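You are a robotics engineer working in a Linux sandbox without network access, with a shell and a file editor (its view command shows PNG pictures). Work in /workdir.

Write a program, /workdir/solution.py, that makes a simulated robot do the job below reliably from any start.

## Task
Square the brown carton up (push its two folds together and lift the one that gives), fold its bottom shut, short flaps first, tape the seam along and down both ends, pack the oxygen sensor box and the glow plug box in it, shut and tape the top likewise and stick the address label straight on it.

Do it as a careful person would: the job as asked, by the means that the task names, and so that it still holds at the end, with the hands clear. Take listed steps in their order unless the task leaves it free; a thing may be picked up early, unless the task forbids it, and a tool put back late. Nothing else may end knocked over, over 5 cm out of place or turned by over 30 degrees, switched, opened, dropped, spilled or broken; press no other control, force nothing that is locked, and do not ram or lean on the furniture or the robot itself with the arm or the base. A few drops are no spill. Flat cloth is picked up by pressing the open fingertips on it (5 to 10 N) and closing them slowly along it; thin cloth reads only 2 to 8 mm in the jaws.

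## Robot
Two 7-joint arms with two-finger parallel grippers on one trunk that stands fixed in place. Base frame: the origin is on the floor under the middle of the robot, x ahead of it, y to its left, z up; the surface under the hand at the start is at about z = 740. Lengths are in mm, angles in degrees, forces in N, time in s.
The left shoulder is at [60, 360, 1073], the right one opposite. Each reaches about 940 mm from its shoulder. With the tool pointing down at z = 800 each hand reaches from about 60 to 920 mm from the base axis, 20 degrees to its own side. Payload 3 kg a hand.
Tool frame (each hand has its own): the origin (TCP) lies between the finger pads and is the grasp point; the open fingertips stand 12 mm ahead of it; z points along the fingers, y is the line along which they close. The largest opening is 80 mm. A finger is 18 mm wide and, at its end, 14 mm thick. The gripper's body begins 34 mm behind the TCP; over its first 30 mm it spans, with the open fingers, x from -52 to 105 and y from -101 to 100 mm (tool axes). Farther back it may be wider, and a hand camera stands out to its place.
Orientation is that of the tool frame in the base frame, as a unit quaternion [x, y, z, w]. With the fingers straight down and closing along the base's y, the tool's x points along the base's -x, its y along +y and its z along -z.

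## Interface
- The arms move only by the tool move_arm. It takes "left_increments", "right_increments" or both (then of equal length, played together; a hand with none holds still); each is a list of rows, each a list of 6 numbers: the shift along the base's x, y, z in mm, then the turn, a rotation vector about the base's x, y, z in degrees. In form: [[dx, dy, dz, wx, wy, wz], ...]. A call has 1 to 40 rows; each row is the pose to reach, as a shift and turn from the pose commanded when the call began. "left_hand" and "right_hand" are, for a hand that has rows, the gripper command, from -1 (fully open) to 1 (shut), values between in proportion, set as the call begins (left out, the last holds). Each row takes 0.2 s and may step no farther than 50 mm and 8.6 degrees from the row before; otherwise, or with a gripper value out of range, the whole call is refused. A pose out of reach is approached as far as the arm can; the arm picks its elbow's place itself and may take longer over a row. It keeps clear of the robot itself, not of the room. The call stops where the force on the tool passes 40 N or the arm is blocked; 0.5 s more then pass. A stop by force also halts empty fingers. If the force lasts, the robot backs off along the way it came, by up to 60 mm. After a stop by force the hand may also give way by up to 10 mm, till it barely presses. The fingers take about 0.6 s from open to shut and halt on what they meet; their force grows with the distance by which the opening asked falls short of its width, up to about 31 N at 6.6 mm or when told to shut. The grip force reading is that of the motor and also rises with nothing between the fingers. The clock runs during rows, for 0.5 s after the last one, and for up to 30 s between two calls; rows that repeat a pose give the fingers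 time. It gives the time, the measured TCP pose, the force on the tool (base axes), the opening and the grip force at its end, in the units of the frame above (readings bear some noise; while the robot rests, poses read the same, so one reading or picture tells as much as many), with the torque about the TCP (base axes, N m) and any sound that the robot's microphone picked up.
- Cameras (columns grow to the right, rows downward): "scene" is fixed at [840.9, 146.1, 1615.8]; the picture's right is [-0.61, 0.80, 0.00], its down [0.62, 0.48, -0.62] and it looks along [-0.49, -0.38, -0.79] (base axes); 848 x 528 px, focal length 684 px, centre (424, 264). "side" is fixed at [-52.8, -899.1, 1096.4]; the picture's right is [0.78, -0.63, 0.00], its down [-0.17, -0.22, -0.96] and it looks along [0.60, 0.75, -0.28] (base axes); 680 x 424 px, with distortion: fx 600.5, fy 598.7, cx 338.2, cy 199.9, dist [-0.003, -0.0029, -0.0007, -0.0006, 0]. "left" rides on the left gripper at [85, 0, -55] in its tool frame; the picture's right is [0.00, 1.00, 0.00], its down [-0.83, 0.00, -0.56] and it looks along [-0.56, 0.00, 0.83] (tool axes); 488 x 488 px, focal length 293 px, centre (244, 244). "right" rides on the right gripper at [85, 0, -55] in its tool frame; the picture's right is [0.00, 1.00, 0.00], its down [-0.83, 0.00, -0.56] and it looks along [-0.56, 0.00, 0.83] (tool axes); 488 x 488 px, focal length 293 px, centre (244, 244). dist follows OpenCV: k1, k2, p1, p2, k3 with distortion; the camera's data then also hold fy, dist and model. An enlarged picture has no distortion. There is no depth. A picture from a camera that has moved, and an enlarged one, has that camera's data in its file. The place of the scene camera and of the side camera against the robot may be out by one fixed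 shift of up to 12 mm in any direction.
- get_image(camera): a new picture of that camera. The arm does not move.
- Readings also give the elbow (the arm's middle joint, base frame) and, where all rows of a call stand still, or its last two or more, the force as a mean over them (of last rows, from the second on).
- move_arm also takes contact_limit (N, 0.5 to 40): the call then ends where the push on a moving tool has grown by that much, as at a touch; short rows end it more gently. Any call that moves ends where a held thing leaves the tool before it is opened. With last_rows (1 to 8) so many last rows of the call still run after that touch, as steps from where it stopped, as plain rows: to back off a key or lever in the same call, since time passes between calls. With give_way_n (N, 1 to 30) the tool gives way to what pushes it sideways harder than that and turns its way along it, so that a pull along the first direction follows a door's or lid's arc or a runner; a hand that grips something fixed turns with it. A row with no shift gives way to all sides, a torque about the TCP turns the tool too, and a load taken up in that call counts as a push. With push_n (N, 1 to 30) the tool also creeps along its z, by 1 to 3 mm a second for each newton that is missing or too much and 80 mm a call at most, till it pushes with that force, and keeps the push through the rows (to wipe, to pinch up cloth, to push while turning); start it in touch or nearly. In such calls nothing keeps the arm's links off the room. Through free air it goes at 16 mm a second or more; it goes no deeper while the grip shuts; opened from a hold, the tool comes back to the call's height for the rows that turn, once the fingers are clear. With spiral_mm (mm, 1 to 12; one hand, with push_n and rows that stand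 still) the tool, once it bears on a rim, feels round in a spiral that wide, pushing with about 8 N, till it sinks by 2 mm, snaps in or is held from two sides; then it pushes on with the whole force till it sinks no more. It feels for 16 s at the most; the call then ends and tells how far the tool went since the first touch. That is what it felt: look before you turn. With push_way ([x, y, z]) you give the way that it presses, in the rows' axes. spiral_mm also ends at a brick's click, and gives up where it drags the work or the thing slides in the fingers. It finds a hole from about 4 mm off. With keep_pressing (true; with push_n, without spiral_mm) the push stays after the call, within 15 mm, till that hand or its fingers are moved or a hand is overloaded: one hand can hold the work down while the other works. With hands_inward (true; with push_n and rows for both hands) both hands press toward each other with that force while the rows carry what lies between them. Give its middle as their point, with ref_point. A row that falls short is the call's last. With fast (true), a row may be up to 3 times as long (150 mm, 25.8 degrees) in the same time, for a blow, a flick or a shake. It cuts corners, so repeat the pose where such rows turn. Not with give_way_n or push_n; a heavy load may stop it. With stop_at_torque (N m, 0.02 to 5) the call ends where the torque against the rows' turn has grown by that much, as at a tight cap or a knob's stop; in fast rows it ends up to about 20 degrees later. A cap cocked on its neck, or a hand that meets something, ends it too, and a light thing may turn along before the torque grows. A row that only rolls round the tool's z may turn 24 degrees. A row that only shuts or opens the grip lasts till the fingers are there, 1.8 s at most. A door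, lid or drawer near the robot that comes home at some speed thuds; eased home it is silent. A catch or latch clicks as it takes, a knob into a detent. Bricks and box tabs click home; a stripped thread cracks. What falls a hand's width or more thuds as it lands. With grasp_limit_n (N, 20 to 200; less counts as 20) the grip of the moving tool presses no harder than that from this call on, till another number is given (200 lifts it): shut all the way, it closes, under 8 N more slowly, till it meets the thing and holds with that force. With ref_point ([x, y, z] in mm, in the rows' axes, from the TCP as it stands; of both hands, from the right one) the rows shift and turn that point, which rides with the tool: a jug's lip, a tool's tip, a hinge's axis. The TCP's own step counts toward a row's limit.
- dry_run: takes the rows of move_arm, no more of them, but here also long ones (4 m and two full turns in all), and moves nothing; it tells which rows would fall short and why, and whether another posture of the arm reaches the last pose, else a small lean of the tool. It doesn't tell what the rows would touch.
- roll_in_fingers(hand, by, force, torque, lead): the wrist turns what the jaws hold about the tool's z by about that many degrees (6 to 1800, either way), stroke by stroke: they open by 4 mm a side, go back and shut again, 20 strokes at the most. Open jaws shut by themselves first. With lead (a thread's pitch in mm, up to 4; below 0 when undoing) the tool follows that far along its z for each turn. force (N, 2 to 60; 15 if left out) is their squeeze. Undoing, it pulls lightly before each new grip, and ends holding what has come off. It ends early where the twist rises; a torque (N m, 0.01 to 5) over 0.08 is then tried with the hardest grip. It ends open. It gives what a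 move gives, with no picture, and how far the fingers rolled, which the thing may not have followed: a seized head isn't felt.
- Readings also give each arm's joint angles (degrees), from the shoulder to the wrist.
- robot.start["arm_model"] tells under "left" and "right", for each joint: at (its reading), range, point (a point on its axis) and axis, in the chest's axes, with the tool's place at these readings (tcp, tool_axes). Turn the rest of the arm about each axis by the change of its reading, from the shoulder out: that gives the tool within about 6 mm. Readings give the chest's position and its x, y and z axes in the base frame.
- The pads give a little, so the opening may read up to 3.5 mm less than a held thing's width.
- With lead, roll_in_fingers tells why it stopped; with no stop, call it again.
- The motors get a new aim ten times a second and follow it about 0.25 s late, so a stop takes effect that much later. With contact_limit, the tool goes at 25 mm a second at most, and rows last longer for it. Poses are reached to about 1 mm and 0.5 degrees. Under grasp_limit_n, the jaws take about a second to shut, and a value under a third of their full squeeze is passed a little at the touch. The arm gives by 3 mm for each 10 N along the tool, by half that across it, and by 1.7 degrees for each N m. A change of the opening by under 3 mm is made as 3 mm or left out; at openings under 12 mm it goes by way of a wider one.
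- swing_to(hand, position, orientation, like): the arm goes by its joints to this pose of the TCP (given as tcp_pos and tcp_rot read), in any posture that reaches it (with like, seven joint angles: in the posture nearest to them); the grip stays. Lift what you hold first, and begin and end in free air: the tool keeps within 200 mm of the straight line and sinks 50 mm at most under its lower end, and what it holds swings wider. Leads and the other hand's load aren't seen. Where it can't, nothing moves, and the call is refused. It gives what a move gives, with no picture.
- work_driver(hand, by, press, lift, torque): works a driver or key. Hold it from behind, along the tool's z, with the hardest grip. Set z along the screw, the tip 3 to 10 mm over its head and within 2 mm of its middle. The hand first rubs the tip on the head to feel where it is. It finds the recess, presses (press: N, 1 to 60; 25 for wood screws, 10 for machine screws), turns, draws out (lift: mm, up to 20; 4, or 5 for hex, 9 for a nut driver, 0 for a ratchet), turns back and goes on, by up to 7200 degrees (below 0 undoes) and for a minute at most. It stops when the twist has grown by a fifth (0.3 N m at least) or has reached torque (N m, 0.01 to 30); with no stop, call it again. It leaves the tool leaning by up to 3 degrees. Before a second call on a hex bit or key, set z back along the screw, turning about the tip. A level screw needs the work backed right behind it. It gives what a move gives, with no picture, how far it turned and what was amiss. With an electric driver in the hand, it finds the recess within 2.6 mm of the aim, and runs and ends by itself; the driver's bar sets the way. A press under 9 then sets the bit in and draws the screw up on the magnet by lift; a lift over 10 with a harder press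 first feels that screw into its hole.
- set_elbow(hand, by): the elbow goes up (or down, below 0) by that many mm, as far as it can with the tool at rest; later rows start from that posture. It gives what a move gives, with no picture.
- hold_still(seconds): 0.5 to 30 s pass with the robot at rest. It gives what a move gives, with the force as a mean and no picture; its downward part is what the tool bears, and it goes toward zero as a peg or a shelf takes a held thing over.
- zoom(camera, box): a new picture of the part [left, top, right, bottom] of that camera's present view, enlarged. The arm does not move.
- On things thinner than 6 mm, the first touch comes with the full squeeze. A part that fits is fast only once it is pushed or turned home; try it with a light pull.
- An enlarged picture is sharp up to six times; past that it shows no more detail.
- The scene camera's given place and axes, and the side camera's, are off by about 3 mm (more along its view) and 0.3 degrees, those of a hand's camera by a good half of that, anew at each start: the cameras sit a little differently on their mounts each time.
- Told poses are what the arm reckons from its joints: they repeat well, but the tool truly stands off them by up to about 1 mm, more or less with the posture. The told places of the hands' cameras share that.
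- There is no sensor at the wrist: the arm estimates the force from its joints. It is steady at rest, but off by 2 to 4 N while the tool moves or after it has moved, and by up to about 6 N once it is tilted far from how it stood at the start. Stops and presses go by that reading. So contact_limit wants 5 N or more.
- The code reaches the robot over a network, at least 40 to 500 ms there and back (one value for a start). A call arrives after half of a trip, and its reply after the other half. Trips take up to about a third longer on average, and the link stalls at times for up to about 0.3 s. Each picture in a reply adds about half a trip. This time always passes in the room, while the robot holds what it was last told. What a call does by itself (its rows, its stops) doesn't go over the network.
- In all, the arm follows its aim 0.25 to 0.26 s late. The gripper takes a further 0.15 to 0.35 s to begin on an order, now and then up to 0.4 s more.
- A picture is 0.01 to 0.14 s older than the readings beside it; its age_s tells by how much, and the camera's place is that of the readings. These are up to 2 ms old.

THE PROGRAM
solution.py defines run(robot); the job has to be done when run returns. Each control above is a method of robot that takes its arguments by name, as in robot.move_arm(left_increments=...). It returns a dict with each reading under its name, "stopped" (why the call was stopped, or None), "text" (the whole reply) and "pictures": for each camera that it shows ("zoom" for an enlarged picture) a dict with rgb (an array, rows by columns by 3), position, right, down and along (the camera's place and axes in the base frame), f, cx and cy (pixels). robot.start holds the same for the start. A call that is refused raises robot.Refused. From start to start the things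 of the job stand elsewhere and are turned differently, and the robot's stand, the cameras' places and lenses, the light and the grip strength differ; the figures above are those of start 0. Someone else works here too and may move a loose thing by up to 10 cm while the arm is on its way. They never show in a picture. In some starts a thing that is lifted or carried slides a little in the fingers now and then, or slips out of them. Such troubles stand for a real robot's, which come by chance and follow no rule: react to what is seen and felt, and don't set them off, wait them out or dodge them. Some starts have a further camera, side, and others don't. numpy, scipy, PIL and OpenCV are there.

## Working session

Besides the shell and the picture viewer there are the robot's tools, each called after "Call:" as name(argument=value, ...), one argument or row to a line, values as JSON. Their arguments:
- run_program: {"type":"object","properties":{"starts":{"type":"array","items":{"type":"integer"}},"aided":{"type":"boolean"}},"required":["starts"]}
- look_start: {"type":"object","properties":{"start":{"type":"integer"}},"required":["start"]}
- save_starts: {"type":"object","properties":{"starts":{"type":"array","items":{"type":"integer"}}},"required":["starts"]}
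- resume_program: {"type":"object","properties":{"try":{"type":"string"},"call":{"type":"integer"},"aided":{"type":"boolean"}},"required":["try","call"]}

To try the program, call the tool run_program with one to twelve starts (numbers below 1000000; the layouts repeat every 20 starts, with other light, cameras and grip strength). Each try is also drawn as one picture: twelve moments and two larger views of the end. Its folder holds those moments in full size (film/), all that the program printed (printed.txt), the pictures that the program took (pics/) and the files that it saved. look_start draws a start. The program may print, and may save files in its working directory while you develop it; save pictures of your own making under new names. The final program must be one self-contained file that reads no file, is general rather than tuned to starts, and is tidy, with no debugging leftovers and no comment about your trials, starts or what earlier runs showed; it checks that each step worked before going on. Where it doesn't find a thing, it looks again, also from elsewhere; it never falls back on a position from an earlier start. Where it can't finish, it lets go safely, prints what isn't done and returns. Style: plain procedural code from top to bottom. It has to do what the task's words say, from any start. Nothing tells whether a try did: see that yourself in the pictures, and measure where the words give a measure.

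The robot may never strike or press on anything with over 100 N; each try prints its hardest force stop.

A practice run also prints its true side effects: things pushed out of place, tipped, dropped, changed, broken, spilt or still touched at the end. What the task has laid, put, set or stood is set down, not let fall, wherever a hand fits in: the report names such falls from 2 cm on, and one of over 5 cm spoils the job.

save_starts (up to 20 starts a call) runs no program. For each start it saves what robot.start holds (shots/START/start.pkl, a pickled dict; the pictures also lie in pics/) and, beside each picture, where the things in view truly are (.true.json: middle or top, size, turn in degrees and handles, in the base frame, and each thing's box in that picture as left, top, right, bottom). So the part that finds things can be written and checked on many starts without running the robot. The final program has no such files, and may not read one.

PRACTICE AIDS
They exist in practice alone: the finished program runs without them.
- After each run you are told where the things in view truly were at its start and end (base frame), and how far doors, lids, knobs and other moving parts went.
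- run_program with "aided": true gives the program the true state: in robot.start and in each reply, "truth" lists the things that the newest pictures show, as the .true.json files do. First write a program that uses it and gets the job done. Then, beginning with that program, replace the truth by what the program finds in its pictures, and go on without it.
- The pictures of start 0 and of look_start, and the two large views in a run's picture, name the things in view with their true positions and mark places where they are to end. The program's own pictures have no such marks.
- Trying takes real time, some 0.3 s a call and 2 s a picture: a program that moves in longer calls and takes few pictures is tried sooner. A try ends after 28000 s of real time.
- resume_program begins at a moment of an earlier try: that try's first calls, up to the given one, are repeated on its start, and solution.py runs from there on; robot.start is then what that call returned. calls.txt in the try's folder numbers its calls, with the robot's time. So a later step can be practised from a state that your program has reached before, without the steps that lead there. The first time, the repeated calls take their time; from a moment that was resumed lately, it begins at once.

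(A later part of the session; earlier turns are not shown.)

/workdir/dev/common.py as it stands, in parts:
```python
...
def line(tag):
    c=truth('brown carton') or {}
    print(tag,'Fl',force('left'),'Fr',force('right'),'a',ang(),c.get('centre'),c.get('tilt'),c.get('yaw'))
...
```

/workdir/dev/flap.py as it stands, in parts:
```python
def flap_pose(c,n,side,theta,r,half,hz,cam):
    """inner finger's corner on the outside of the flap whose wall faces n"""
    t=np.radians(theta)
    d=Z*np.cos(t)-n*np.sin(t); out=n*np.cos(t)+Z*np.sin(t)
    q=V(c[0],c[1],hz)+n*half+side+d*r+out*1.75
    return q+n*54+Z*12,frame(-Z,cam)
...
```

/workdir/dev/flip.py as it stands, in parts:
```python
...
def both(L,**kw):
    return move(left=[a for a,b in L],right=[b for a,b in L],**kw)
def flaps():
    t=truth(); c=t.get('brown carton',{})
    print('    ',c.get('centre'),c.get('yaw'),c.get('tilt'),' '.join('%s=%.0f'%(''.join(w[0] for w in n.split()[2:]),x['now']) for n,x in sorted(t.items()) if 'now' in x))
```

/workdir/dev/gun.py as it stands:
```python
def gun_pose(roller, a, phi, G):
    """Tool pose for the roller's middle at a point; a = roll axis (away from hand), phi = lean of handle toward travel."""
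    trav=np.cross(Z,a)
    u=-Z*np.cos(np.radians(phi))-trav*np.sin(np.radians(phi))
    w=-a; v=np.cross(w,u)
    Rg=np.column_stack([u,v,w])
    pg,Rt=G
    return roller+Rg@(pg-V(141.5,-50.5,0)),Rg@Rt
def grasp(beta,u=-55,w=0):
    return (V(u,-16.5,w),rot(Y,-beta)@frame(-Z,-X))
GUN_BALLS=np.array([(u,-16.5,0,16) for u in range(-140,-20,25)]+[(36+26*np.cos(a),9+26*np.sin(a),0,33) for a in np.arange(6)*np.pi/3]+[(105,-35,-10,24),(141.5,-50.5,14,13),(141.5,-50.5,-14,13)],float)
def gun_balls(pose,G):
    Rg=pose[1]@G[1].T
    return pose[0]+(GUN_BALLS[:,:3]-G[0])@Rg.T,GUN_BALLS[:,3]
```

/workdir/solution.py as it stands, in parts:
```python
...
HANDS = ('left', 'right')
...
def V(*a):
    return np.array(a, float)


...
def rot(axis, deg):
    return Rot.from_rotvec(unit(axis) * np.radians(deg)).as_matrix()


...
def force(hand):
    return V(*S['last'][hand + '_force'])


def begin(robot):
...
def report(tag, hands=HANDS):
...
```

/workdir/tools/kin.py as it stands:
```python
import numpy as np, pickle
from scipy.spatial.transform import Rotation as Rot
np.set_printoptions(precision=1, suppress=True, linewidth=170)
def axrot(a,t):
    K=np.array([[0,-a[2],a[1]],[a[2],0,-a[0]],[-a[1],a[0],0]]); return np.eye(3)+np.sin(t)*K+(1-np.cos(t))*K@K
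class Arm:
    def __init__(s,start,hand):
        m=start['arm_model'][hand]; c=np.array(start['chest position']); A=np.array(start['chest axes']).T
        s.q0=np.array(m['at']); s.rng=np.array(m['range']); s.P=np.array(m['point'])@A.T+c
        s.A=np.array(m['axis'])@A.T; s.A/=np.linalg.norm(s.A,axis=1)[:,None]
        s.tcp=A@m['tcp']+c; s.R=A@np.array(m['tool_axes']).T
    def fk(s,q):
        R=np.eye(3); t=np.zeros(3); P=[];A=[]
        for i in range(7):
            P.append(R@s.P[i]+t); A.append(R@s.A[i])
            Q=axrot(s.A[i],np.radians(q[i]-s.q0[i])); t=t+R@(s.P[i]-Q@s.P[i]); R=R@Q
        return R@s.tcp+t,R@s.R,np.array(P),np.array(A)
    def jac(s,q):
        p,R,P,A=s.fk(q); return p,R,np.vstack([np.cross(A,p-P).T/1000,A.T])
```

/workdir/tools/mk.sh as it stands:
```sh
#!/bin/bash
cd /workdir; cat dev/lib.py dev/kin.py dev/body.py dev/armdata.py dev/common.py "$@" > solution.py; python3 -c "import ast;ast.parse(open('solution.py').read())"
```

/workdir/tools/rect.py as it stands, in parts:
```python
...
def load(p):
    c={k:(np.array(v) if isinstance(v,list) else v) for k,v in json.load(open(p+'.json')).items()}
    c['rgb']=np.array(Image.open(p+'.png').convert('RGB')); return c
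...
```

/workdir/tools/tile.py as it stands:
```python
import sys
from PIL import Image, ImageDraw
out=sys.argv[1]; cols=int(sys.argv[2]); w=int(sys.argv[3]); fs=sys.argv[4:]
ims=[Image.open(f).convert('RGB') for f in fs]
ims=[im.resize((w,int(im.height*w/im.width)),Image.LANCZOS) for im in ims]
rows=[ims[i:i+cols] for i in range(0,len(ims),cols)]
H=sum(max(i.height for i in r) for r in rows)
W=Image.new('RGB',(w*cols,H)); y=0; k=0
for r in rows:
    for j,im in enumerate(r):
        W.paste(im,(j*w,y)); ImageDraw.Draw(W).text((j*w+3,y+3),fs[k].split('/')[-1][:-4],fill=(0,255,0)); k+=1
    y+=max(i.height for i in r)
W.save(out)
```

```bash
cd /workdir; cat dev/lib.py dev/common.py dev/flip.py dev/flap.py dev/e12.py; ls runs/027* runs/027*/film
```

```text
import json
import numpy as np
from PIL import Image
from scipy.spatial.transform import Rotation as Rot

np.set_printoptions(precision=1, suppress=True, linewidth=160)
HANDS = ('left', 'right')
X, Y, Z = np.eye(3)
S = {}


def V(*a):
    return np.array(a, float)


def unit(v):
    v = np.asarray(v, float)
    return v / np.linalg.norm(v)


def rot(axis, deg):
    return Rot.from_rotvec(unit(axis) * np.radians(deg)).as_matrix()


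def frame(z, x):
    """Tool axes with the fingers along z and the camera side toward x."""
    z = unit(z)
    x = unit(x - np.dot(x, z) * z)
    return np.column_stack([x, np.cross(z, x), z])


def turn_between(A, B):
    return np.degrees(Rot.from_matrix(B @ A.T).as_rotvec())


def measured(hand):
    r = S['last']
    return V(*r[hand + '_tcp_pos']), Rot.from_quat(r[hand + '_tcp_rot']).as_matrix()


def force(hand):
    return V(*S['last'][hand + '_force'])


def begin(robot):
    S['robot'] = robot
    S['last'] = robot.start
    S['n'] = 0
    if 'left_tcp_pos' not in robot.start:
        S['last'] = robot.hold_still(seconds=0.5)
    for h in HANDS:
        S[h] = measured(h)
    load_arms(robot.start if 'arm_model' in robot.start else ARM)


def move(left=None, right=None, step=35.0, turn=7.0, grip=None, **kw):
    """Go through lists of poses (position, axes); both lists have one length."""
    paths = {h: ([w] if isinstance(w, tuple) else list(w)) for h, w in (('left', left), ('right', right)) if w is not None}
    fine = {h: [] for h in paths}
    prev = {h: S[h] for h in paths}
    for i in range(len(next(iter(paths.values())))):
        n = 1
        for h in paths:
            p, R = paths[h][i]
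            n = max(n, np.linalg.norm(p - prev[h][0]) / step, np.linalg.norm(turn_between(prev[h][1], R)) / turn)
        n = int(np.ceil(n))
        for h in paths:
            (p0, R0), (p, R) = prev[h], paths[h][i]
            w = np.radians(turn_between(R0, R))
            fine[h] += [(p0 + (p - p0) * k / n, Rot.from_rotvec(w * k / n).as_matrix() @ R0) for k in range(1, n + 1)]
            prev[h] = (p, R)
    total = len(next(iter(fine.values())))
    i = 0
    while i < total:
        j = min(total, i + 40)
        for k in range(i + 1, j):
            if any(np.linalg.norm(turn_between(S[h][1], fine[h][k][1])) > 170 for h in fine):
                j = k
                break
        args = dict(kw)
        for h in fine:
            p0, R0 = S[h]
            args[h + '_increments'] = [[round(float(v), 3) for v in (*(p - p0), *turn_between(R0, R))] for p, R in fine[h][i:j]]
            if grip and h in grip:
                args[h + '_hand'] = float(np.clip(1 - grip[h] / 40.0, -1, 1))
        r = S['last'] = S['robot'].move_arm(**args)
        for h in fine:
            S[h] = fine[h][j - 1]
            if r['stopped'] or 'push_n' in kw or 'give_way_n' in kw:
                S[h] = measured(h)
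            elif any(l.startswith(h + ' hand') for l in extra(r)):
                print('  short', h, measured(h)[0], S[h][0], extra(r))
                S[h] = measured(h)
                return r
        if r['stopped']:
            print('  stopped:', r['stopped'])
            return r
        i = j
    return r


def go(hand, *poses, opening=None, **kw):
    return move(**{hand: list(poses)}, grip=None if opening is None else {hand: opening}, **kw)


def shift(hand, d, **kw):
    return go(hand, (S[hand][0] + V(*d), S[hand][1]), **kw)


def jaws(hand, opening, **kw):
    return go(hand, S[hand], opening=opening, **kw)


def swing(hand, pose, like=None):
    kw = {} if like is None else {'like': [float(v) for v in like]}
    r = S['last'] = S['robot'].swing_to(hand=hand, position=[float(v) for v in pose[0]], orientation=[float(v) for v in Rot.from_matrix(pose[1]).as_quat()], **kw)
    S[hand] = measured(hand) if r['stopped'] else pose
    if r['stopped']:
        print('  swing stopped', r['stopped'])
    return r


def extra(r):
    skip = ('stops so far', 't:', 'left_', 'right_', 'chest', 'left joints allow', 'right joints allow')
    return [l for l in r['text'].split('\n') if not l.startswith(skip)]


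def snap(cam, name=None, at=None, size=None):
    robot = S['robot']
    if at is None:
        r = robot.get_image(camera=cam)
        pic = r['pictures'][cam]
    else:
        c = camera_now(cam)
        d = V(*at) - c['position']
        zc = d @ c['along']
        u, v = c['cx'] + c['f'] * (d @ c['right']) / zc, c['cy'] + c['f'] * (d @ c['down']) / zc
        h = c['f'] * size / 2 / zc
        W, H = c['W'], c['H']
        box = [max(0, u - h * W / H), max(0, v - h), min(W, u + h * W / H), min(H, v + h)]
        r = robot.zoom(camera=cam, box=[int(b) for b in box])
        pic = r['pictures']['zoom']
    if 'truth' in r:
        S['truth'] = r['truth']
    if name:
        S['n'] += 1
        Image.fromarray(pic['rgb']).save('v%02d_%s.png' % (S['n'], name))
        json.dump({k: np.asarray(v).tolist() for k, v in pic.items() if k != 'rgb'}, open('v%02d_%s.json' % (S['n'], name), 'w'))
    return pic


def camera_now(cam):
    if cam in HANDS:
        p, R = measured(cam)
        return dict(position=p + R @ V(85, 0, -55), right=R @ Y, down=R @ V(-0.8267, 0, -0.5626), along=R @ V(-0.5626, 0, 0.8267), f=292.7, cx=244, cy=244, W=488, H=488)
    if cam not in S:
        pic = S['robot'].start.get('pictures', {}).get(cam) or S['robot'].get_image(camera=cam)['pictures'][cam]
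        S[cam] = dict(pic, W=pic['rgb'].shape[1], H=pic['rgb'].shape[0])
    return S[cam]


def view_pose(target, along, down, dist):
    """The tool pose whose camera looks at target along a direction."""
    a = unit(along)
    d = unit(down - np.dot(down, a) * a)
    C = np.column_stack([np.cross(d, a), d, a])
    T = np.column_stack([Y, V(-0.8267, 0, -0.5626), V(-0.5626, 0, 0.8267)])
    R = Rot.from_matrix(C @ T.T).as_matrix()
    return V(*target) - a * dist - R @ V(85, 0, -55), R


def truth(name=None):
    t = {x['name']: x for x in (S['last'].get('truth') or S.get('truth') or [])}
    return t if name is None else t.get(name)


def report(tag, hands=HANDS):
    r = S['last']
    s = '%s t=%.0f' % (tag, r['t'])
    for h in hands:
        s += ' | %s p%s F%s o%.1f' % (h[0], V(*r[h + '_tcp_pos']).round(0), force(h), r[h + '_opening'])
    e = extra(r)
    print(s, e if e else '')


def carton_state():
    t = truth()
    s = ''
    if 'brown carton' in t:
        c = t['brown carton']
        s += 'c%s yaw%s tilt%s ' % (c['centre'], c['yaw'], c['tilt'])
    for n, x in sorted(t.items()):
        if 'now' in x:
            s += '%s=%.0f ' % (''.join(w[0] for w in n.split()[2:]), x['now'])
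    print('   ', s)


DOWN = frame(-Z, -X)
def ang():
    t=truth()
    for n in ('brown carton left wall','brown carton right wall'):
        if n in t: return t[n]['now']
    return 180-t['brown carton back wall']['now']
def line(tag):
    c=truth('brown carton') or {}
    print(tag,'Fl',force('left'),'Fr',force('right'),'a',ang(),c.get('centre'),c.get('tilt'),c.get('yaw'))
def wait(s):
    S['last']=S['robot'].hold_still(seconds=s)
def hold_poses(c,e1,up,gap):
    return [(c+s*e1*(123.5+12+gap),frame(-s*e1,up)) for s in (1,-1)]
def both(L,**kw):
    return move(left=[a for a,b in L],right=[b for a,b in L],**kw)
def flaps():
    t=truth(); c=t.get('brown carton',{})
    print('    ',c.get('centre'),c.get('yaw'),c.get('tilt'),' '.join('%s=%.0f'%(''.join(w[0] for w in n.split()[2:]),x['now']) for n,x in sorted(t.items()) if 'now' in x))
def flap_pose(c,n,side,theta,r,half,hz,cam):
    """inner finger's corner on the outside of the flap whose wall faces n"""
    t=np.radians(theta)
    d=Z*np.cos(t)-n*np.sin(t); out=n*np.cos(t)+Z*np.sin(t)
    q=V(c[0],c[1],hz)+n*half+side+d*r+out*1.75
    return q+n*54+Z*12,frame(-Z,cam)
def long_pose(c,n,theta,r,hz,tilt,side=0):
    t=np.radians(theta); g=np.radians(tilt)
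    d=Z*np.cos(t)-n*np.sin(t); out=n*np.cos(t)+Z*np.sin(t)
    q=V(c[0],c[1],hz)+n*86.75+side+d*r+out*1.75
    R=frame(-Z*np.cos(g)-n*np.sin(g),n)
    K=[R@V(x,0,12) for x in (-9,9)]
    k=min(K,key=lambda k:k@out)
    return q-K[0]-out*((k-K[0])@out),R
def run(robot):
    begin(robot)
    c=V(370,-279,829); e1=Y; up=rot(Y,-30)@Z; off=V(-10,0,55); az=-10
    c1=V(420,-235,877)
    path=[]
    for a in np.linspace(0,90,10):
        Q=rot(Z,az*a/90)@rot(Y,a); cc=c+(c1-c)*a/90; cc[2]=740+15+137*np.sin(np.radians(a))+89*np.cos(np.radians(a))+10
        path.append(hold_poses(cc+Q@off,Q@e1,Q@up,-3.5))
    near=hold_poses(c+off,e1,up,30)
    high=hold_poses(c+off+Z*150,e1,up,50)
    for i,h in enumerate(HANDS): swing_for(h,[high[i],near[i]]+[p[i] for p in path])
    both([near,hold_poses(c+off,e1,up,3)],grip={'left':45,'right':45})
    both([hold_poses(c+off,e1,up,-3.5)],step=3)
    both(path,step=15,turn=4)
    e1=Q@e1
    both([hold_poses(c1+Q@off,e1,Q@up,-3.5)],step=5); line('down')
    both([hold_poses(c1+Q@off,e1,Q@up,6)],step=5)
    both([hold_poses(c1+Q@off+Z*60,e1,Q@up,10),hold_poses(c1+Q@off+Z*220,e1,Q@up,60)]); flaps()
    c=V(420,-235,0); e2=np.cross(e1,Z)
    P=lambda th,r=62,dz=0:[(lambda p:(p[0]+Z*dz,p[1]))(flap_pose(c,s*e1,e2*30,th,r,121.75,923,-e2)) for s in (1,-1)]
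    high=P(-10,dz=90)
    for i,h in enumerate(HANDS): swing_for(h,[high[i],P(-10)[i],P(90)[i]])
    both([P(-10)],grip={'left':80,'right':80})
    both([P(t) for t in np.linspace(-10,120,15)[1:]],step=10); flaps()
    both([P(t) for t in np.linspace(120,50,6)[1:]]+[P(50,dz=120)],step=15); flaps()
    P=lambda th,r=56,dz=0:[(lambda p:(p[0]+Z*dz,p[1]))(long_pose(c,s*e2,th,r,927,np.interp(th,[0,90],[10,30] if s>0 else [5,20]),-s*e1*25)) for s in (-1,1)]
    high=P(-15,dz=100)
    shift('right',(50,-100,30))
    swing_for('left',[high[0],P(-10)[0],P(90)[0]])
    swing_for('right',[high[1],P(-10)[1],P(90)[1]],swept('left'))
    both([P(-10)],grip={'left':80,'right':80}); line('near')
    prev=-10
    for top in (30,60,80,90):
        both([P(t) for t in np.linspace(prev,top,6)[1:]],step=10); line('at %d'%top); flaps(); prev=top
    both([P(t) for t in np.linspace(90,30,6)[1:]],step=10); line('back'); flaps()
    both([P(30,dz=120)]); flaps()
    G=grasp(25,-60,3); g=V(384,-586,769); Rg=rot(Z,10); gp=(g+Rg@G[0],Rg@G[1])
    swing_for('right',[(gp[0]+Z*300,gp[1]),gp])
    H=lambda z:(V(c[0],c[1],z+12)-e1*70,frame(-Z,e1))
    swing_for('left',[H(1080),H(930)])
    go('left',H(1010),opening=80); 
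    for z,o in ((970,80),(955,50),(945,40),(935,34),(930,34),(926,34)):
        go('left',H(z),opening=o,step=6); line('z%d'%z); flaps()
runs/027_start4:
calls.txt
film
film.png
printed.txt
solution.py

runs/027_start4/film:
00_52s.png
01_73s.png
02_80s.png
03_90s.png
04_96s.png
05_102s.png
06_116s.png
07_122s.png
08_129s.png
09_139s.png
10_147s.png
11_154s.png
```

```bash
cd /workdir; cat runs/027*/printed.txt | cut -c1-250; python3 tools/tile.py out/t.png 2 1400 runs/027_start4/film/06_116s.png runs/027_start4/film/07_122s.png runs/027_start4/film/08_129s.png runs/027_start4/film/09_139s.png
```

```text
    left score 10.4 miss 0.0 room 0 [ 20.  -0.  23. 147. 128.  68.  -4.] -> [ 13.  37.  20. 115. 102.  71.  85.]
    right score 12.3 miss 0.0 room 0 [-26.   7. -25. 138.  47. 118.  -7.] -> [-13.  24. -20. 139.  72. 104.  75.]
down Fl [ 2.8 10.7  4.6] Fr [-1.1 -4.9  4. ] a 90.7 [335.0, -221.0, 877.0] 90 -100.0
     [334.0, -221.0, 876.0] -100.0 90 bbf=0 bw=90 fbf=0 lbf=0 ltf=0 lw=90 rbf=0 rtf=0 rw=90
    left score 13.1 miss 0.0 room 0 [ 18.   8.  28. 107.  -4.  66.  37.] -> [ 26.  26.  26. 106. -14.  51.  49.]
    right score 12.1 miss 0.0 room 0 [ -5. -34.  -5. 149.  -3.  65.   2.] -> [  0. -17.   1. 160.   0.  37.  11.]
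     [335.0, -220.0, 876.0] -100.0 90 bbf=0 btf=0 bw=90 fbf=0 ftf=1 lbf=124 ltf=0 lw=90 rbf=125 rtf=0 rw=90
     [335.0, -220.0, 876.0] -100.0 90 bbf=0 btf=0 bw=90 fbf=0 ftf=1 lbf=65 ltf=0 lw=90 rbf=65 rtf=0 rw=90
    left score 12.9 miss 0.0 room 0 [ 29.  10.  39. 106. -12.  64.  63.] -> [ 37.  24.  27. 112. -42.  41.  82.]
    right score 9.7 miss 0.0 room 41 [  86.  -26.  -69.  122.  -20.   78. -143.] -> [ 108.  -25.  -97.  132.  -13.   74. -147.]
near Fl [ 2.   1.  -0.6] Fr [-1.1 -1.7  1.2] a 89.8 [335.0, -220.0, 876.0] 90 -100.0
  stopped: stopped in row 5 (right hand): the force on the tool passed its limit at 48 N (the readings are from after the stop); the commanded pose is now the measured one
at 30 Fl [-2.9 -0.2  0.4] Fr [ 2.8 -1.4  1. ] a 89.9 [333.0, -219.0, 876.0] 90 -102.0
     [333.0, -219.0, 876.0] -102.0 90 bbf=5 btf=0 bw=90 fbf=5 ftf=1 lbf=65 ltf=0 lw=90 rbf=65 rtf=0 rw=90
  stopped: stopped in row 3 (left hand): the force on the tool passed its limit at 59 N (the readings are from after the stop); the commanded pose is now the measured one
at 60 Fl [-3.7  0.7  0.9] Fr [ 3.  -0.3  3. ] a 89.9 [333.0, -218.0, 876.0] 90 -102.0
     [333.0, -218.0, 876.0] -102.0 90 bbf=5 btf=0 bw=90 fbf=5 ftf=1 lbf=65 ltf=0 lw=90 rbf=65 rtf=0 rw=90
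  stopped: stopped in row 4 (left hand): the force on the tool passed its limit at 62 N (the readings are from after the stop); the commanded pose is now the measured one
at 80 Fl [-5.2  2.   1.7] Fr [ 3.2 -1.1  0.7] a 89.9 [332.0, -218.0, 876.0] 90 -103.0
     [332.0, -218.0, 876.0] -103.0 90 bbf=5 btf=0 bw=90 fbf=5 ftf=1 lbf=65 ltf=0 lw=90 rbf=65 rtf=0 rw=90
  stopped: stopped in row 4 (left hand): the force on the tool passed its limit at 58 N (the readings are from after the stop); the commanded pose is now the measured one
at 90 Fl [-3.9  2.   1.8] Fr [ 3.  -0.6  2.6] a 89.9 [332.0, -217.0, 876.0] 90 -103.0
     [332.0, -217.0, 876.0] -103.0 90 bbf=5 btf=0 bw=90 fbf=5 ftf=1 lbf=65 ltf=0 lw=90 rbf=65 rtf=0 rw=90
  stopped: stopped in row 3 (left hand): the force on the tool passed its limit at 61 N (the readings are from after the stop); the commanded pose is now the measured one
back Fl [-5.2  1.4  0.2] Fr [ 5.2 -1.9  2.3] a 89.9 [331.0, -217.0, 876.0] 90 -104.0
     [331.0, -217.0, 876.0] -104.0 90 bbf=5 btf=0 bw=90 fbf=5 ftf=1 lbf=65 ltf=0 lw=90 rbf=65 rtf=0 rw=90
     [353.0, -214.0, 876.0] -106.0 90 bbf=1 btf=1 bw=90 fbf=1 ftf=0 lbf=65 ltf=0 lw=90 rbf=65 rtf=0 rw=90
    right score 1.2 miss 0.1 room 0 [-62. -40.  10. 158.  36.  55. -83.] -> [ -49.   17.    7.  152.  103.   18. -154.]
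    left score 5.7 miss 0.0 room 0 [ 50.  43.  22.  54. -15.  85. -32.] -> [ 48.  46.  21.  71. -17.  66. -30.]
z970 Fl [1.  0.1 0.6] Fr [-1.5 -0.7  1.5] a 89.5 [353.0, -214.0, 876.0] 90 -106.0
     [353.0, -214.0, 876.0] -106.0 90 bbf=1 btf=1 bw=90 fbf=1 ftf=0 lbf=65 ltf=0 lw=90 rbf=65 rtf=0 rw=90
z955 Fl [ 0.6  4.2 18.1] Fr [-1.5 -0.7  1.4] a 89.5 [353.0, -214.0, 876.0] 90 -106.0
     [353.0, -214.0, 876.0] -106.0 90 bbf=0 btf=1 bw=90 fbf=2 ftf=-0 lbf=65 ltf=0 lw=90 rbf=65 rtf=0 rw=90
z945 Fl [ 1.2  6.5 32.8] Fr [-1.5 -0.8  1.5] a 89.5 [354.0, -214.0, 876.0] 90 -106.0
     [354.0, -214.0, 876.0] -106.0 90 bbf=0 btf=2 bw=90 fbf=2 ftf=-0 lbf=65 ltf=0 lw=90 rbf=65 rtf=0 rw=90
  stopped: stopped in row 2 (left hand): the force on the tool passed its limit at 47 N (the readings are from after the stop); the commanded pose is now the measured one
z935 Fl [0.4 0.4 1.7] Fr [-1.2 -0.5  1.3] a 89.5 [354.0, -214.0, 877.0] 90 -106.0
     [354.0, -214.0, 877.0] -106.0 90 bbf=-0 btf=2 bw=90 fbf=1 ftf=-1 lbf=65 ltf=0 lw=90 rbf=65 rtf=0 rw=90
  stopped: stopped in row 7 (left hand): the force on the tool passed its limit at 44 N (the readings are from after the stop); the commanded pose is now the measured one
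z930 Fl [0.4 2.1 2.8] Fr [-1.6 -0.8  1. ] a 89.5 [354.0, -214.0, 876.0] 90 -106.0
     [354.0, -214.0, 876.0] -106.0 90 bbf=-1 btf=1 bw=90 fbf=0 ftf=-0 lbf=65 ltf=0 lw=90 rbf=65 rtf=0 rw=90
  stopped: stopped in row 6 (left hand): the force on the tool passed its limit at 47 N (the readings are from after the stop); the commanded pose is now the measured one
z926 Fl [-0.6  1.6  4.8] Fr [-2.2 -0.5  1.1] a 89.5 [353.0, -214.0, 876.0] 90 -106.0
     [353.0, -214.0, 876.0] -106.0 90 bbf=-0 btf=1 bw=90 fbf=0 ftf=0 lbf=65 ltf=0 lw=90 rbf=65 rtf=0 rw=90
```

View /workdir/out/t.png

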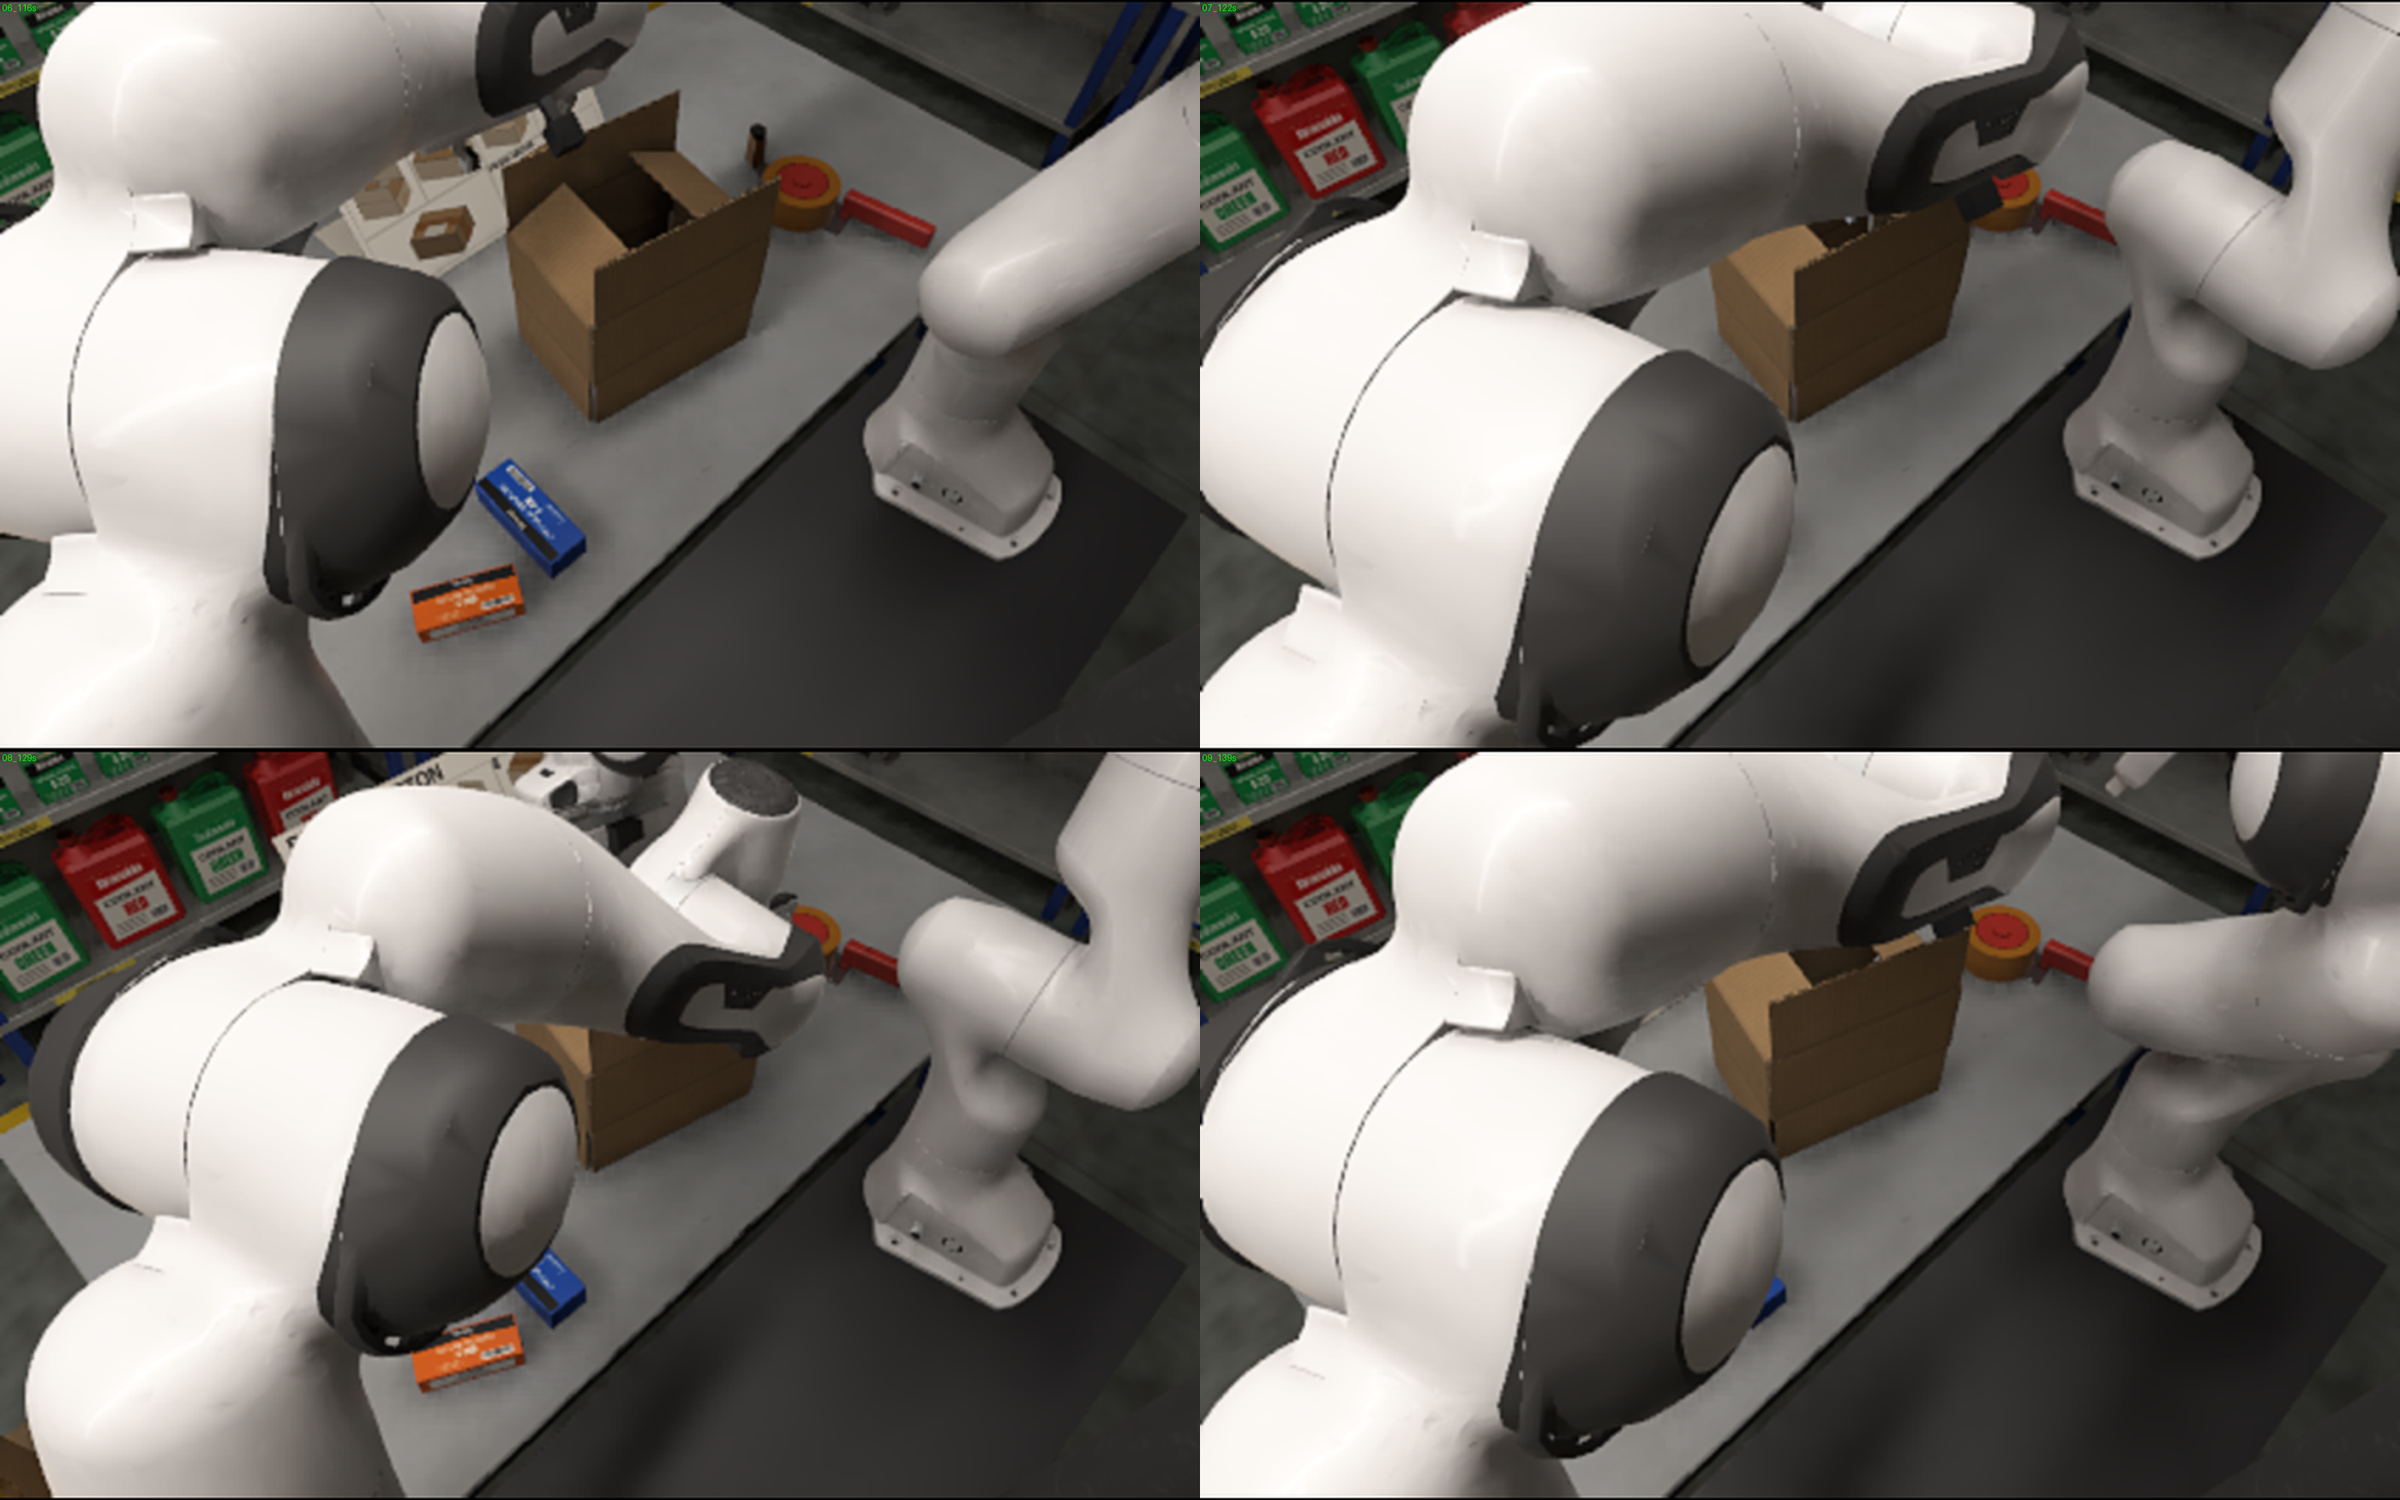

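```bash
cd /workdir; python3 - <<'E'
import json,glob
f=sorted(glob.glob('shots/4/pics/*scene*.true.json'))[0]
d=json.load(open(f))
d=d if isinstance(d,list) else d.get('things',d)
for x in d: print(json.dumps(x)[:600])
E
cat runs/027*/calls.txt | sed -n 25,50p | cut -c1-150; cat dev/kin.py
```

```text
{"name": "brown carton", "centre": [370.0, -165.0, 742.0], "size": [240.0, 101.0, 4.0], "yaw": -90.0, "tilt": 0, "foot_top_z": [740.0, 743.0], "box": [369, 270, 483, 333]}
{"name": "oxygen sensor box", "centre": [310.0, 40.0, 760.0], "size": [130.0, 50.0, 40.0], "yaw": -2.0, "tilt": 0, "foot_top_z": [740.0, 780.0], "box": [335, 323, 414, 409]}
{"name": "brown carton inside", "top": [325.0, -165.0, 828.0], "size": [228.0, 158.0], "yaw": -90.0}
{"name": "glow plug box", "centre": [283.0, 150.0, 757.0], "size": [110.0, 45.0, 35.0], "yaw": -118.0, "tilt": 0, "foot_top_z": [740.0, 775.0], "box": [289, 397, 372, 454]}
{"name": "address label", "centre": [485.0, 90.0, 815.0], "size": [76.0, 114.0, 0.0], "yaw": -90.0, "tilt": 0, "foot_top_z": [814.0, 816.0], "box": [234, 262, 316, 335]}
{"name": "brown carton back top flap", "centre": [464.0, -335.0, 752.0], "handles": [[499.0, -335.0, 752.0]], "moves": "turns", "axis": [0.0, 1.0, 0.0], "pivot": [421.0, -335.0, 752.0], "now": 0.0, "shut_open": [90.0, 0.0], "box": [408, 149, 524, 236]}
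{"name": "leaflet", "centre": [769.0, -250.0, 873.0], "size": [420.0, 193.0, 265.0], "yaw": -90.0, "tilt": 0, "foot_top_z": [740.0, 1005.0], "box": [192, 0, 437, 217]}
{"name": "brown carton back wall", "centre": [370.0, -335.0, 752.0], "moves": "turns", "axis": [-1.0, 0.0, 0.0], "pivot": [370.0, -455.0, 750.0], "now": 178.0, "shut_open": [90.0, 0.0], "box": [439, 170, 567, 271]}
{"name": "red tape gun", "centre": [384.0, -586.0, 769.0], "size": [307.0, 125.0, 58.0], "yaw": 10.0, "tilt": 0, "foot_top_z": [740.0, 798.0], "handles": [[295.0, -619.0, 769.0]], "box": [527, 86, 662, 175]}
{"name": "brown carton front top flap", "centre": [464.0, -165.0, 742.0], "handles": [[499.0, -165.0, 742.0]], "moves": "turns", "axis": [0.0, -1.0, 0.0], "pivot": [421.0, -165.0, 742.0], "now": 0.0, "shut_open": [90.0, 0.0], "box": [339, 213, 440, 294]}
{"name": "label feeder", "centre": [511.0, 90.0, 777.0], "size": [120.0, 118.0, 75.0], "yaw": -90.0, "tilt": 0, "foot_top_z": [740.0, 815.0], "box": [221, 246, 320, 351]}
{"name": "brown carton left top flap", "centre": [460.0, -130.0, 749.0], "handles": [[495.0, -130.0, 749.0]], "moves": "turns", "axis": [0.0, 1.0, -0.03], "pivot": [417.0, -130.0, 749.0], "now": 0.0, "shut_open": [90.0, 0.0], "box": [340, 213, 440, 295]}
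{"name": "brown carton back bottom flap", "centre": [276.0, -335.0, 752.0], "handles": [[241.0, -374.0, 752.0]], "moves": "turns", "axis": [0.0, -1.0, 0.0], "pivot": [319.0, -335.0, 752.0], "now": 0.0, "shut_open": [90.0, 0.0], "box": [483, 199, 603, 299]}
{"name": "brown carton left wall", "centre": [370.0, -130.0, 749.0], "moves": "turns", "axis": [-1.0, 0.0, 0.0], "pivot": [370.0, -215.0, 750.0], "now": 2.0, "shut_open": [90.0, 0.0], "box": [370, 239, 479, 331]}
{"name": "brown carton front bottom flap", "centre": [276.0, -165.0, 742.0], "handles": [[241.0, -126.0, 742.0]], "moves": "turns", "axis": [0.0, 1.0, 0.0], "pivot": [319.0, -165.0, 742.0], "now": 0.0, "shut_open": [90.0, 0.0], "box": [412, 271, 543, 366]}
25 48.9 s move_arm
26 50.9 s move_arm
27 52.2 s move_arm
28 73.0 s hold_still
29 76.5 s swing_to
30 79.9 s swing_to
31 82.1 s move_arm
32 83.5 s move_arm
33 90.2 s move_arm
34 92.0 s move_arm
35 93.2 s move_arm
36 95.5 s move_arm
37 99.0 s swing_to
38 102.3 s swing_to
39 103.7 s move_arm
40 110.2 s move_arm
41 114.6 s move_arm
42 116.2 s move_arm
43 117.8 s swing_to
44 122.3 s swing_to
45 124.1 s move_arm
46 126.0 s move_arm
47 127.5 s move_arm
48 128.9 s move_arm
49 130.4 s move_arm
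50 131.8 s move_arm


# ---------------------------------------------------------------- arm model
def load_arms(start):
    chest, axes = V(*start['chest position']), np.array(start['chest axes']).T
    for h in HANDS:
        m = start['arm_model'][h]
        A = np.array(m['axis']) @ axes.T
        A /= np.linalg.norm(A, axis=1)[:, None]
        K = np.array([np.cross(np.eye(3), a) for a in A])
        S['arm', h] = dict(at=V(*m['at']), range=np.array(m['range']), point=np.array(m['point']) @ axes.T + chest, axis=A, K=K, KK=K @ K,
                           tcp=chest + axes @ m['tcp'], tool=axes @ np.array(m['tool_axes']).T)


def arm_at(hand, q):
    """Tool pose, joint points and joint axes for rows of joint angles."""
    m = S['arm', hand]
    t = np.radians(q - m['at'])[..., None, None]
    Q = np.eye(3) + np.sin(t) * m['K'] + (1 - np.cos(t)) * m['KK']
    R, o = np.tile(np.eye(3), (len(q), 1, 1)), np.zeros((len(q), 3))
    P, A = np.zeros((len(q), 7, 3)), np.zeros((len(q), 7, 3))
    for i in range(7):
        P[:, i], A[:, i] = R @ m['point'][i] + o, R @ m['axis'][i]
        R = R @ Q[:, i]
        o = P[:, i] - R @ m['point'][i]
    return R @ m['tcp'] + o, R @ m['tool'], P, A


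def solve(hand, q, pose, rounds=3):
    """Least joint motion from each row of q toward a pose; also what is left of the way."""
    lo, hi = S['arm', hand]['range'].T
    for i in range(rounds + 1):
        p, R, P, A = arm_at(hand, q)
        e = np.hstack([(pose[0] - p) / 1000, Rot.from_matrix(pose[1] @ R.transpose(0, 2, 1)).as_rotvec()])
        if i == rounds:
            return q, np.linalg.norm(e * [1000, 1000, 1000, 200, 200, 200], axis=1)
        J = np.concatenate([np.cross(A, p[:, None] - P) / 1000, A], axis=2)
        d = np.degrees(J @ np.linalg.solve(J.transpose(0, 2, 1) @ J + 1e-5 * np.eye(6), e[..., None]))[..., 0]
        q = np.clip(q + d * np.minimum(1, 25 / (np.abs(d).max(axis=1, keepdims=True) + 1e-9)), lo, hi)


def between(a, b, step=35.0, turn=7.0):
    w = turn_between(a[1], b[1])
    n = int(np.ceil(max(1, np.linalg.norm(b[0] - a[0]) / step, np.linalg.norm(w) / turn)))
    return [(a[0] + (b[0] - a[0]) * k / n, Rot.from_rotvec(np.radians(w) * k / n).as_matrix() @ a[1]) for k in range(1, n + 1)]


def follow(hand, q, path):
    """Joint angles along a path for each starting posture, and the worst miss."""
    q, miss = solve(hand, q, path[0])
    rows = [q]
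    for a, b in zip(path, path[1:]):
        for pose in between(a, b):
            q, e = solve(hand, q, pose, 2)
            miss = np.maximum(miss, e)
            rows.append(q)
    return np.array(rows), miss


def postures(hand, pose, n=120):
    lo, hi = S['arm', hand]['range'].T
    seeds = V(0, 0, 0, 120, 0, 70, -45) + np.random.default_rng(0).uniform(-1, 1, (n, 7)) * V(80, 40, 80, 30, 150, 50, 150)
    q, miss = solve(hand, np.clip(seeds, lo, hi), pose, 30)
    return q[miss < 1]


def rate(hand, rows):
    """How much room the joints and links have along each column of rows."""
    lo, hi = S['arm', hand]['range'].T
    joint = np.minimum(rows - lo, hi - rows).min(axis=(0, 2))
    P = arm_at(hand, rows.reshape(-1, 7))[2].reshape(*rows.shape[:2], 7, 3)
    elbow = P[:, :, 3, 2].min(axis=0)
    wrist = P[:, :, 4, 2].min(axis=0)
    jump = np.abs(np.diff(rows, axis=0)).max(axis=(0, 2)) if len(rows) > 1 else 0
    return np.minimum(joint, 20) + (elbow - 1400) / 15 + np.minimum(wrist - 950, 0) / 5 - np.maximum(jump - 12, 0) - np.abs(rows[:, :, [0, 2]]).max(axis=(0, 2)) / 15


def best_posture(hand, path, verbose=False, avoid=None):
    q = postures(hand, path[0])
    if not len(q):
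        print('   no posture', hand, path[0][0])
        return None
    rows, miss = follow(hand, q, path)
    score = rate(hand, rows) - 5 * np.maximum(miss - 2, 0)
    room = np.zeros(len(q))
    if avoid is not None:
        room = gap(balls(hand, rows.reshape(-1, 7)), avoid).reshape(len(rows), -1).min(axis=0)
        score += np.minimum(room - 40, 0) / 2
    k = np.argmax(score)
    if verbose:
        print('   ', hand, 'score %.1f miss %.1f room %.0f' % (score[k], miss[k], room[k]), rows[0, k].round(), '->', rows[-1, k].round())
    S['plan', hand] = rows[:, k]
    return rows[0, k]


def swept(hand):
    c, r = balls(hand, S['plan', hand][::3])
    return c.reshape(-1, 3), np.tile(r, len(c))


def joints(hand):
    return V(*S['last'][hand + '_joint angles'])


def swing_for(hand, path, avoid=None):
    try:
        return swing(hand, path[0], like=best_posture(hand, path, True, avoid))
    except S['robot'].Refused as e:
        print('  swing refused', hand, e, joints(hand), measured(hand)[0], path[0][0])
        return go(hand, path[0])
```

```bash
cd /workdir; cat >> dev/common.py <<'E'
class Halt(Exception): pass
def ok(r):
    if r['stopped']: raise Halt()
    return r
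def run(robot):
    begin(robot)
    try: main(robot)
    except Halt: print('HALT'); report('halt'); flaps()
E
cat > dev/e13.py <<'E'
def main(robot):
    c=V(420,-235,0); e1=rot(Z,-10)@Y; e2=np.cross(e1,Z)
    def P(th,r=62,dz=0):
        out=[]
        for s in (1,-1):
            p,R=flap_pose(c,s*e1,e2*30,th,r,121.75,923,-e2)
            out.append((p+Z*dz-(s*e1*14 if th>90 else 0),R))
        return out
    ok(both([P(t) for t in np.linspace(-10,90,12)[1:]],step=10)); line('90'); flaps()
    for th,r in ((105,46),(120,42),(130,40),(138,38),(146,38),(154,38),(162,38)):
        ok(both([P(th,r)],step=4)); line('at %d'%th); flaps()
        if max(np.linalg.norm(force(h)) for h in HANDS)>18: break
    ok(both([P(t,40) for t in (140,120,100,91)]+[P(91,40,60)],step=10)); line('off'); flaps()
E
tools/mk.sh dev/flip.py dev/flap.py dev/gun.py dev/e13.py; tail -3 solution.py
```

```text
        ok(both([P(th,r)],step=4)); line('at %d'%th); flaps()
        if max(np.linalg.norm(force(h)) for h in HANDS)>18: break
    ok(both([P(t,40) for t in (140,120,100,91)]+[P(91,40,60)],step=10)); line('off'); flaps()
```

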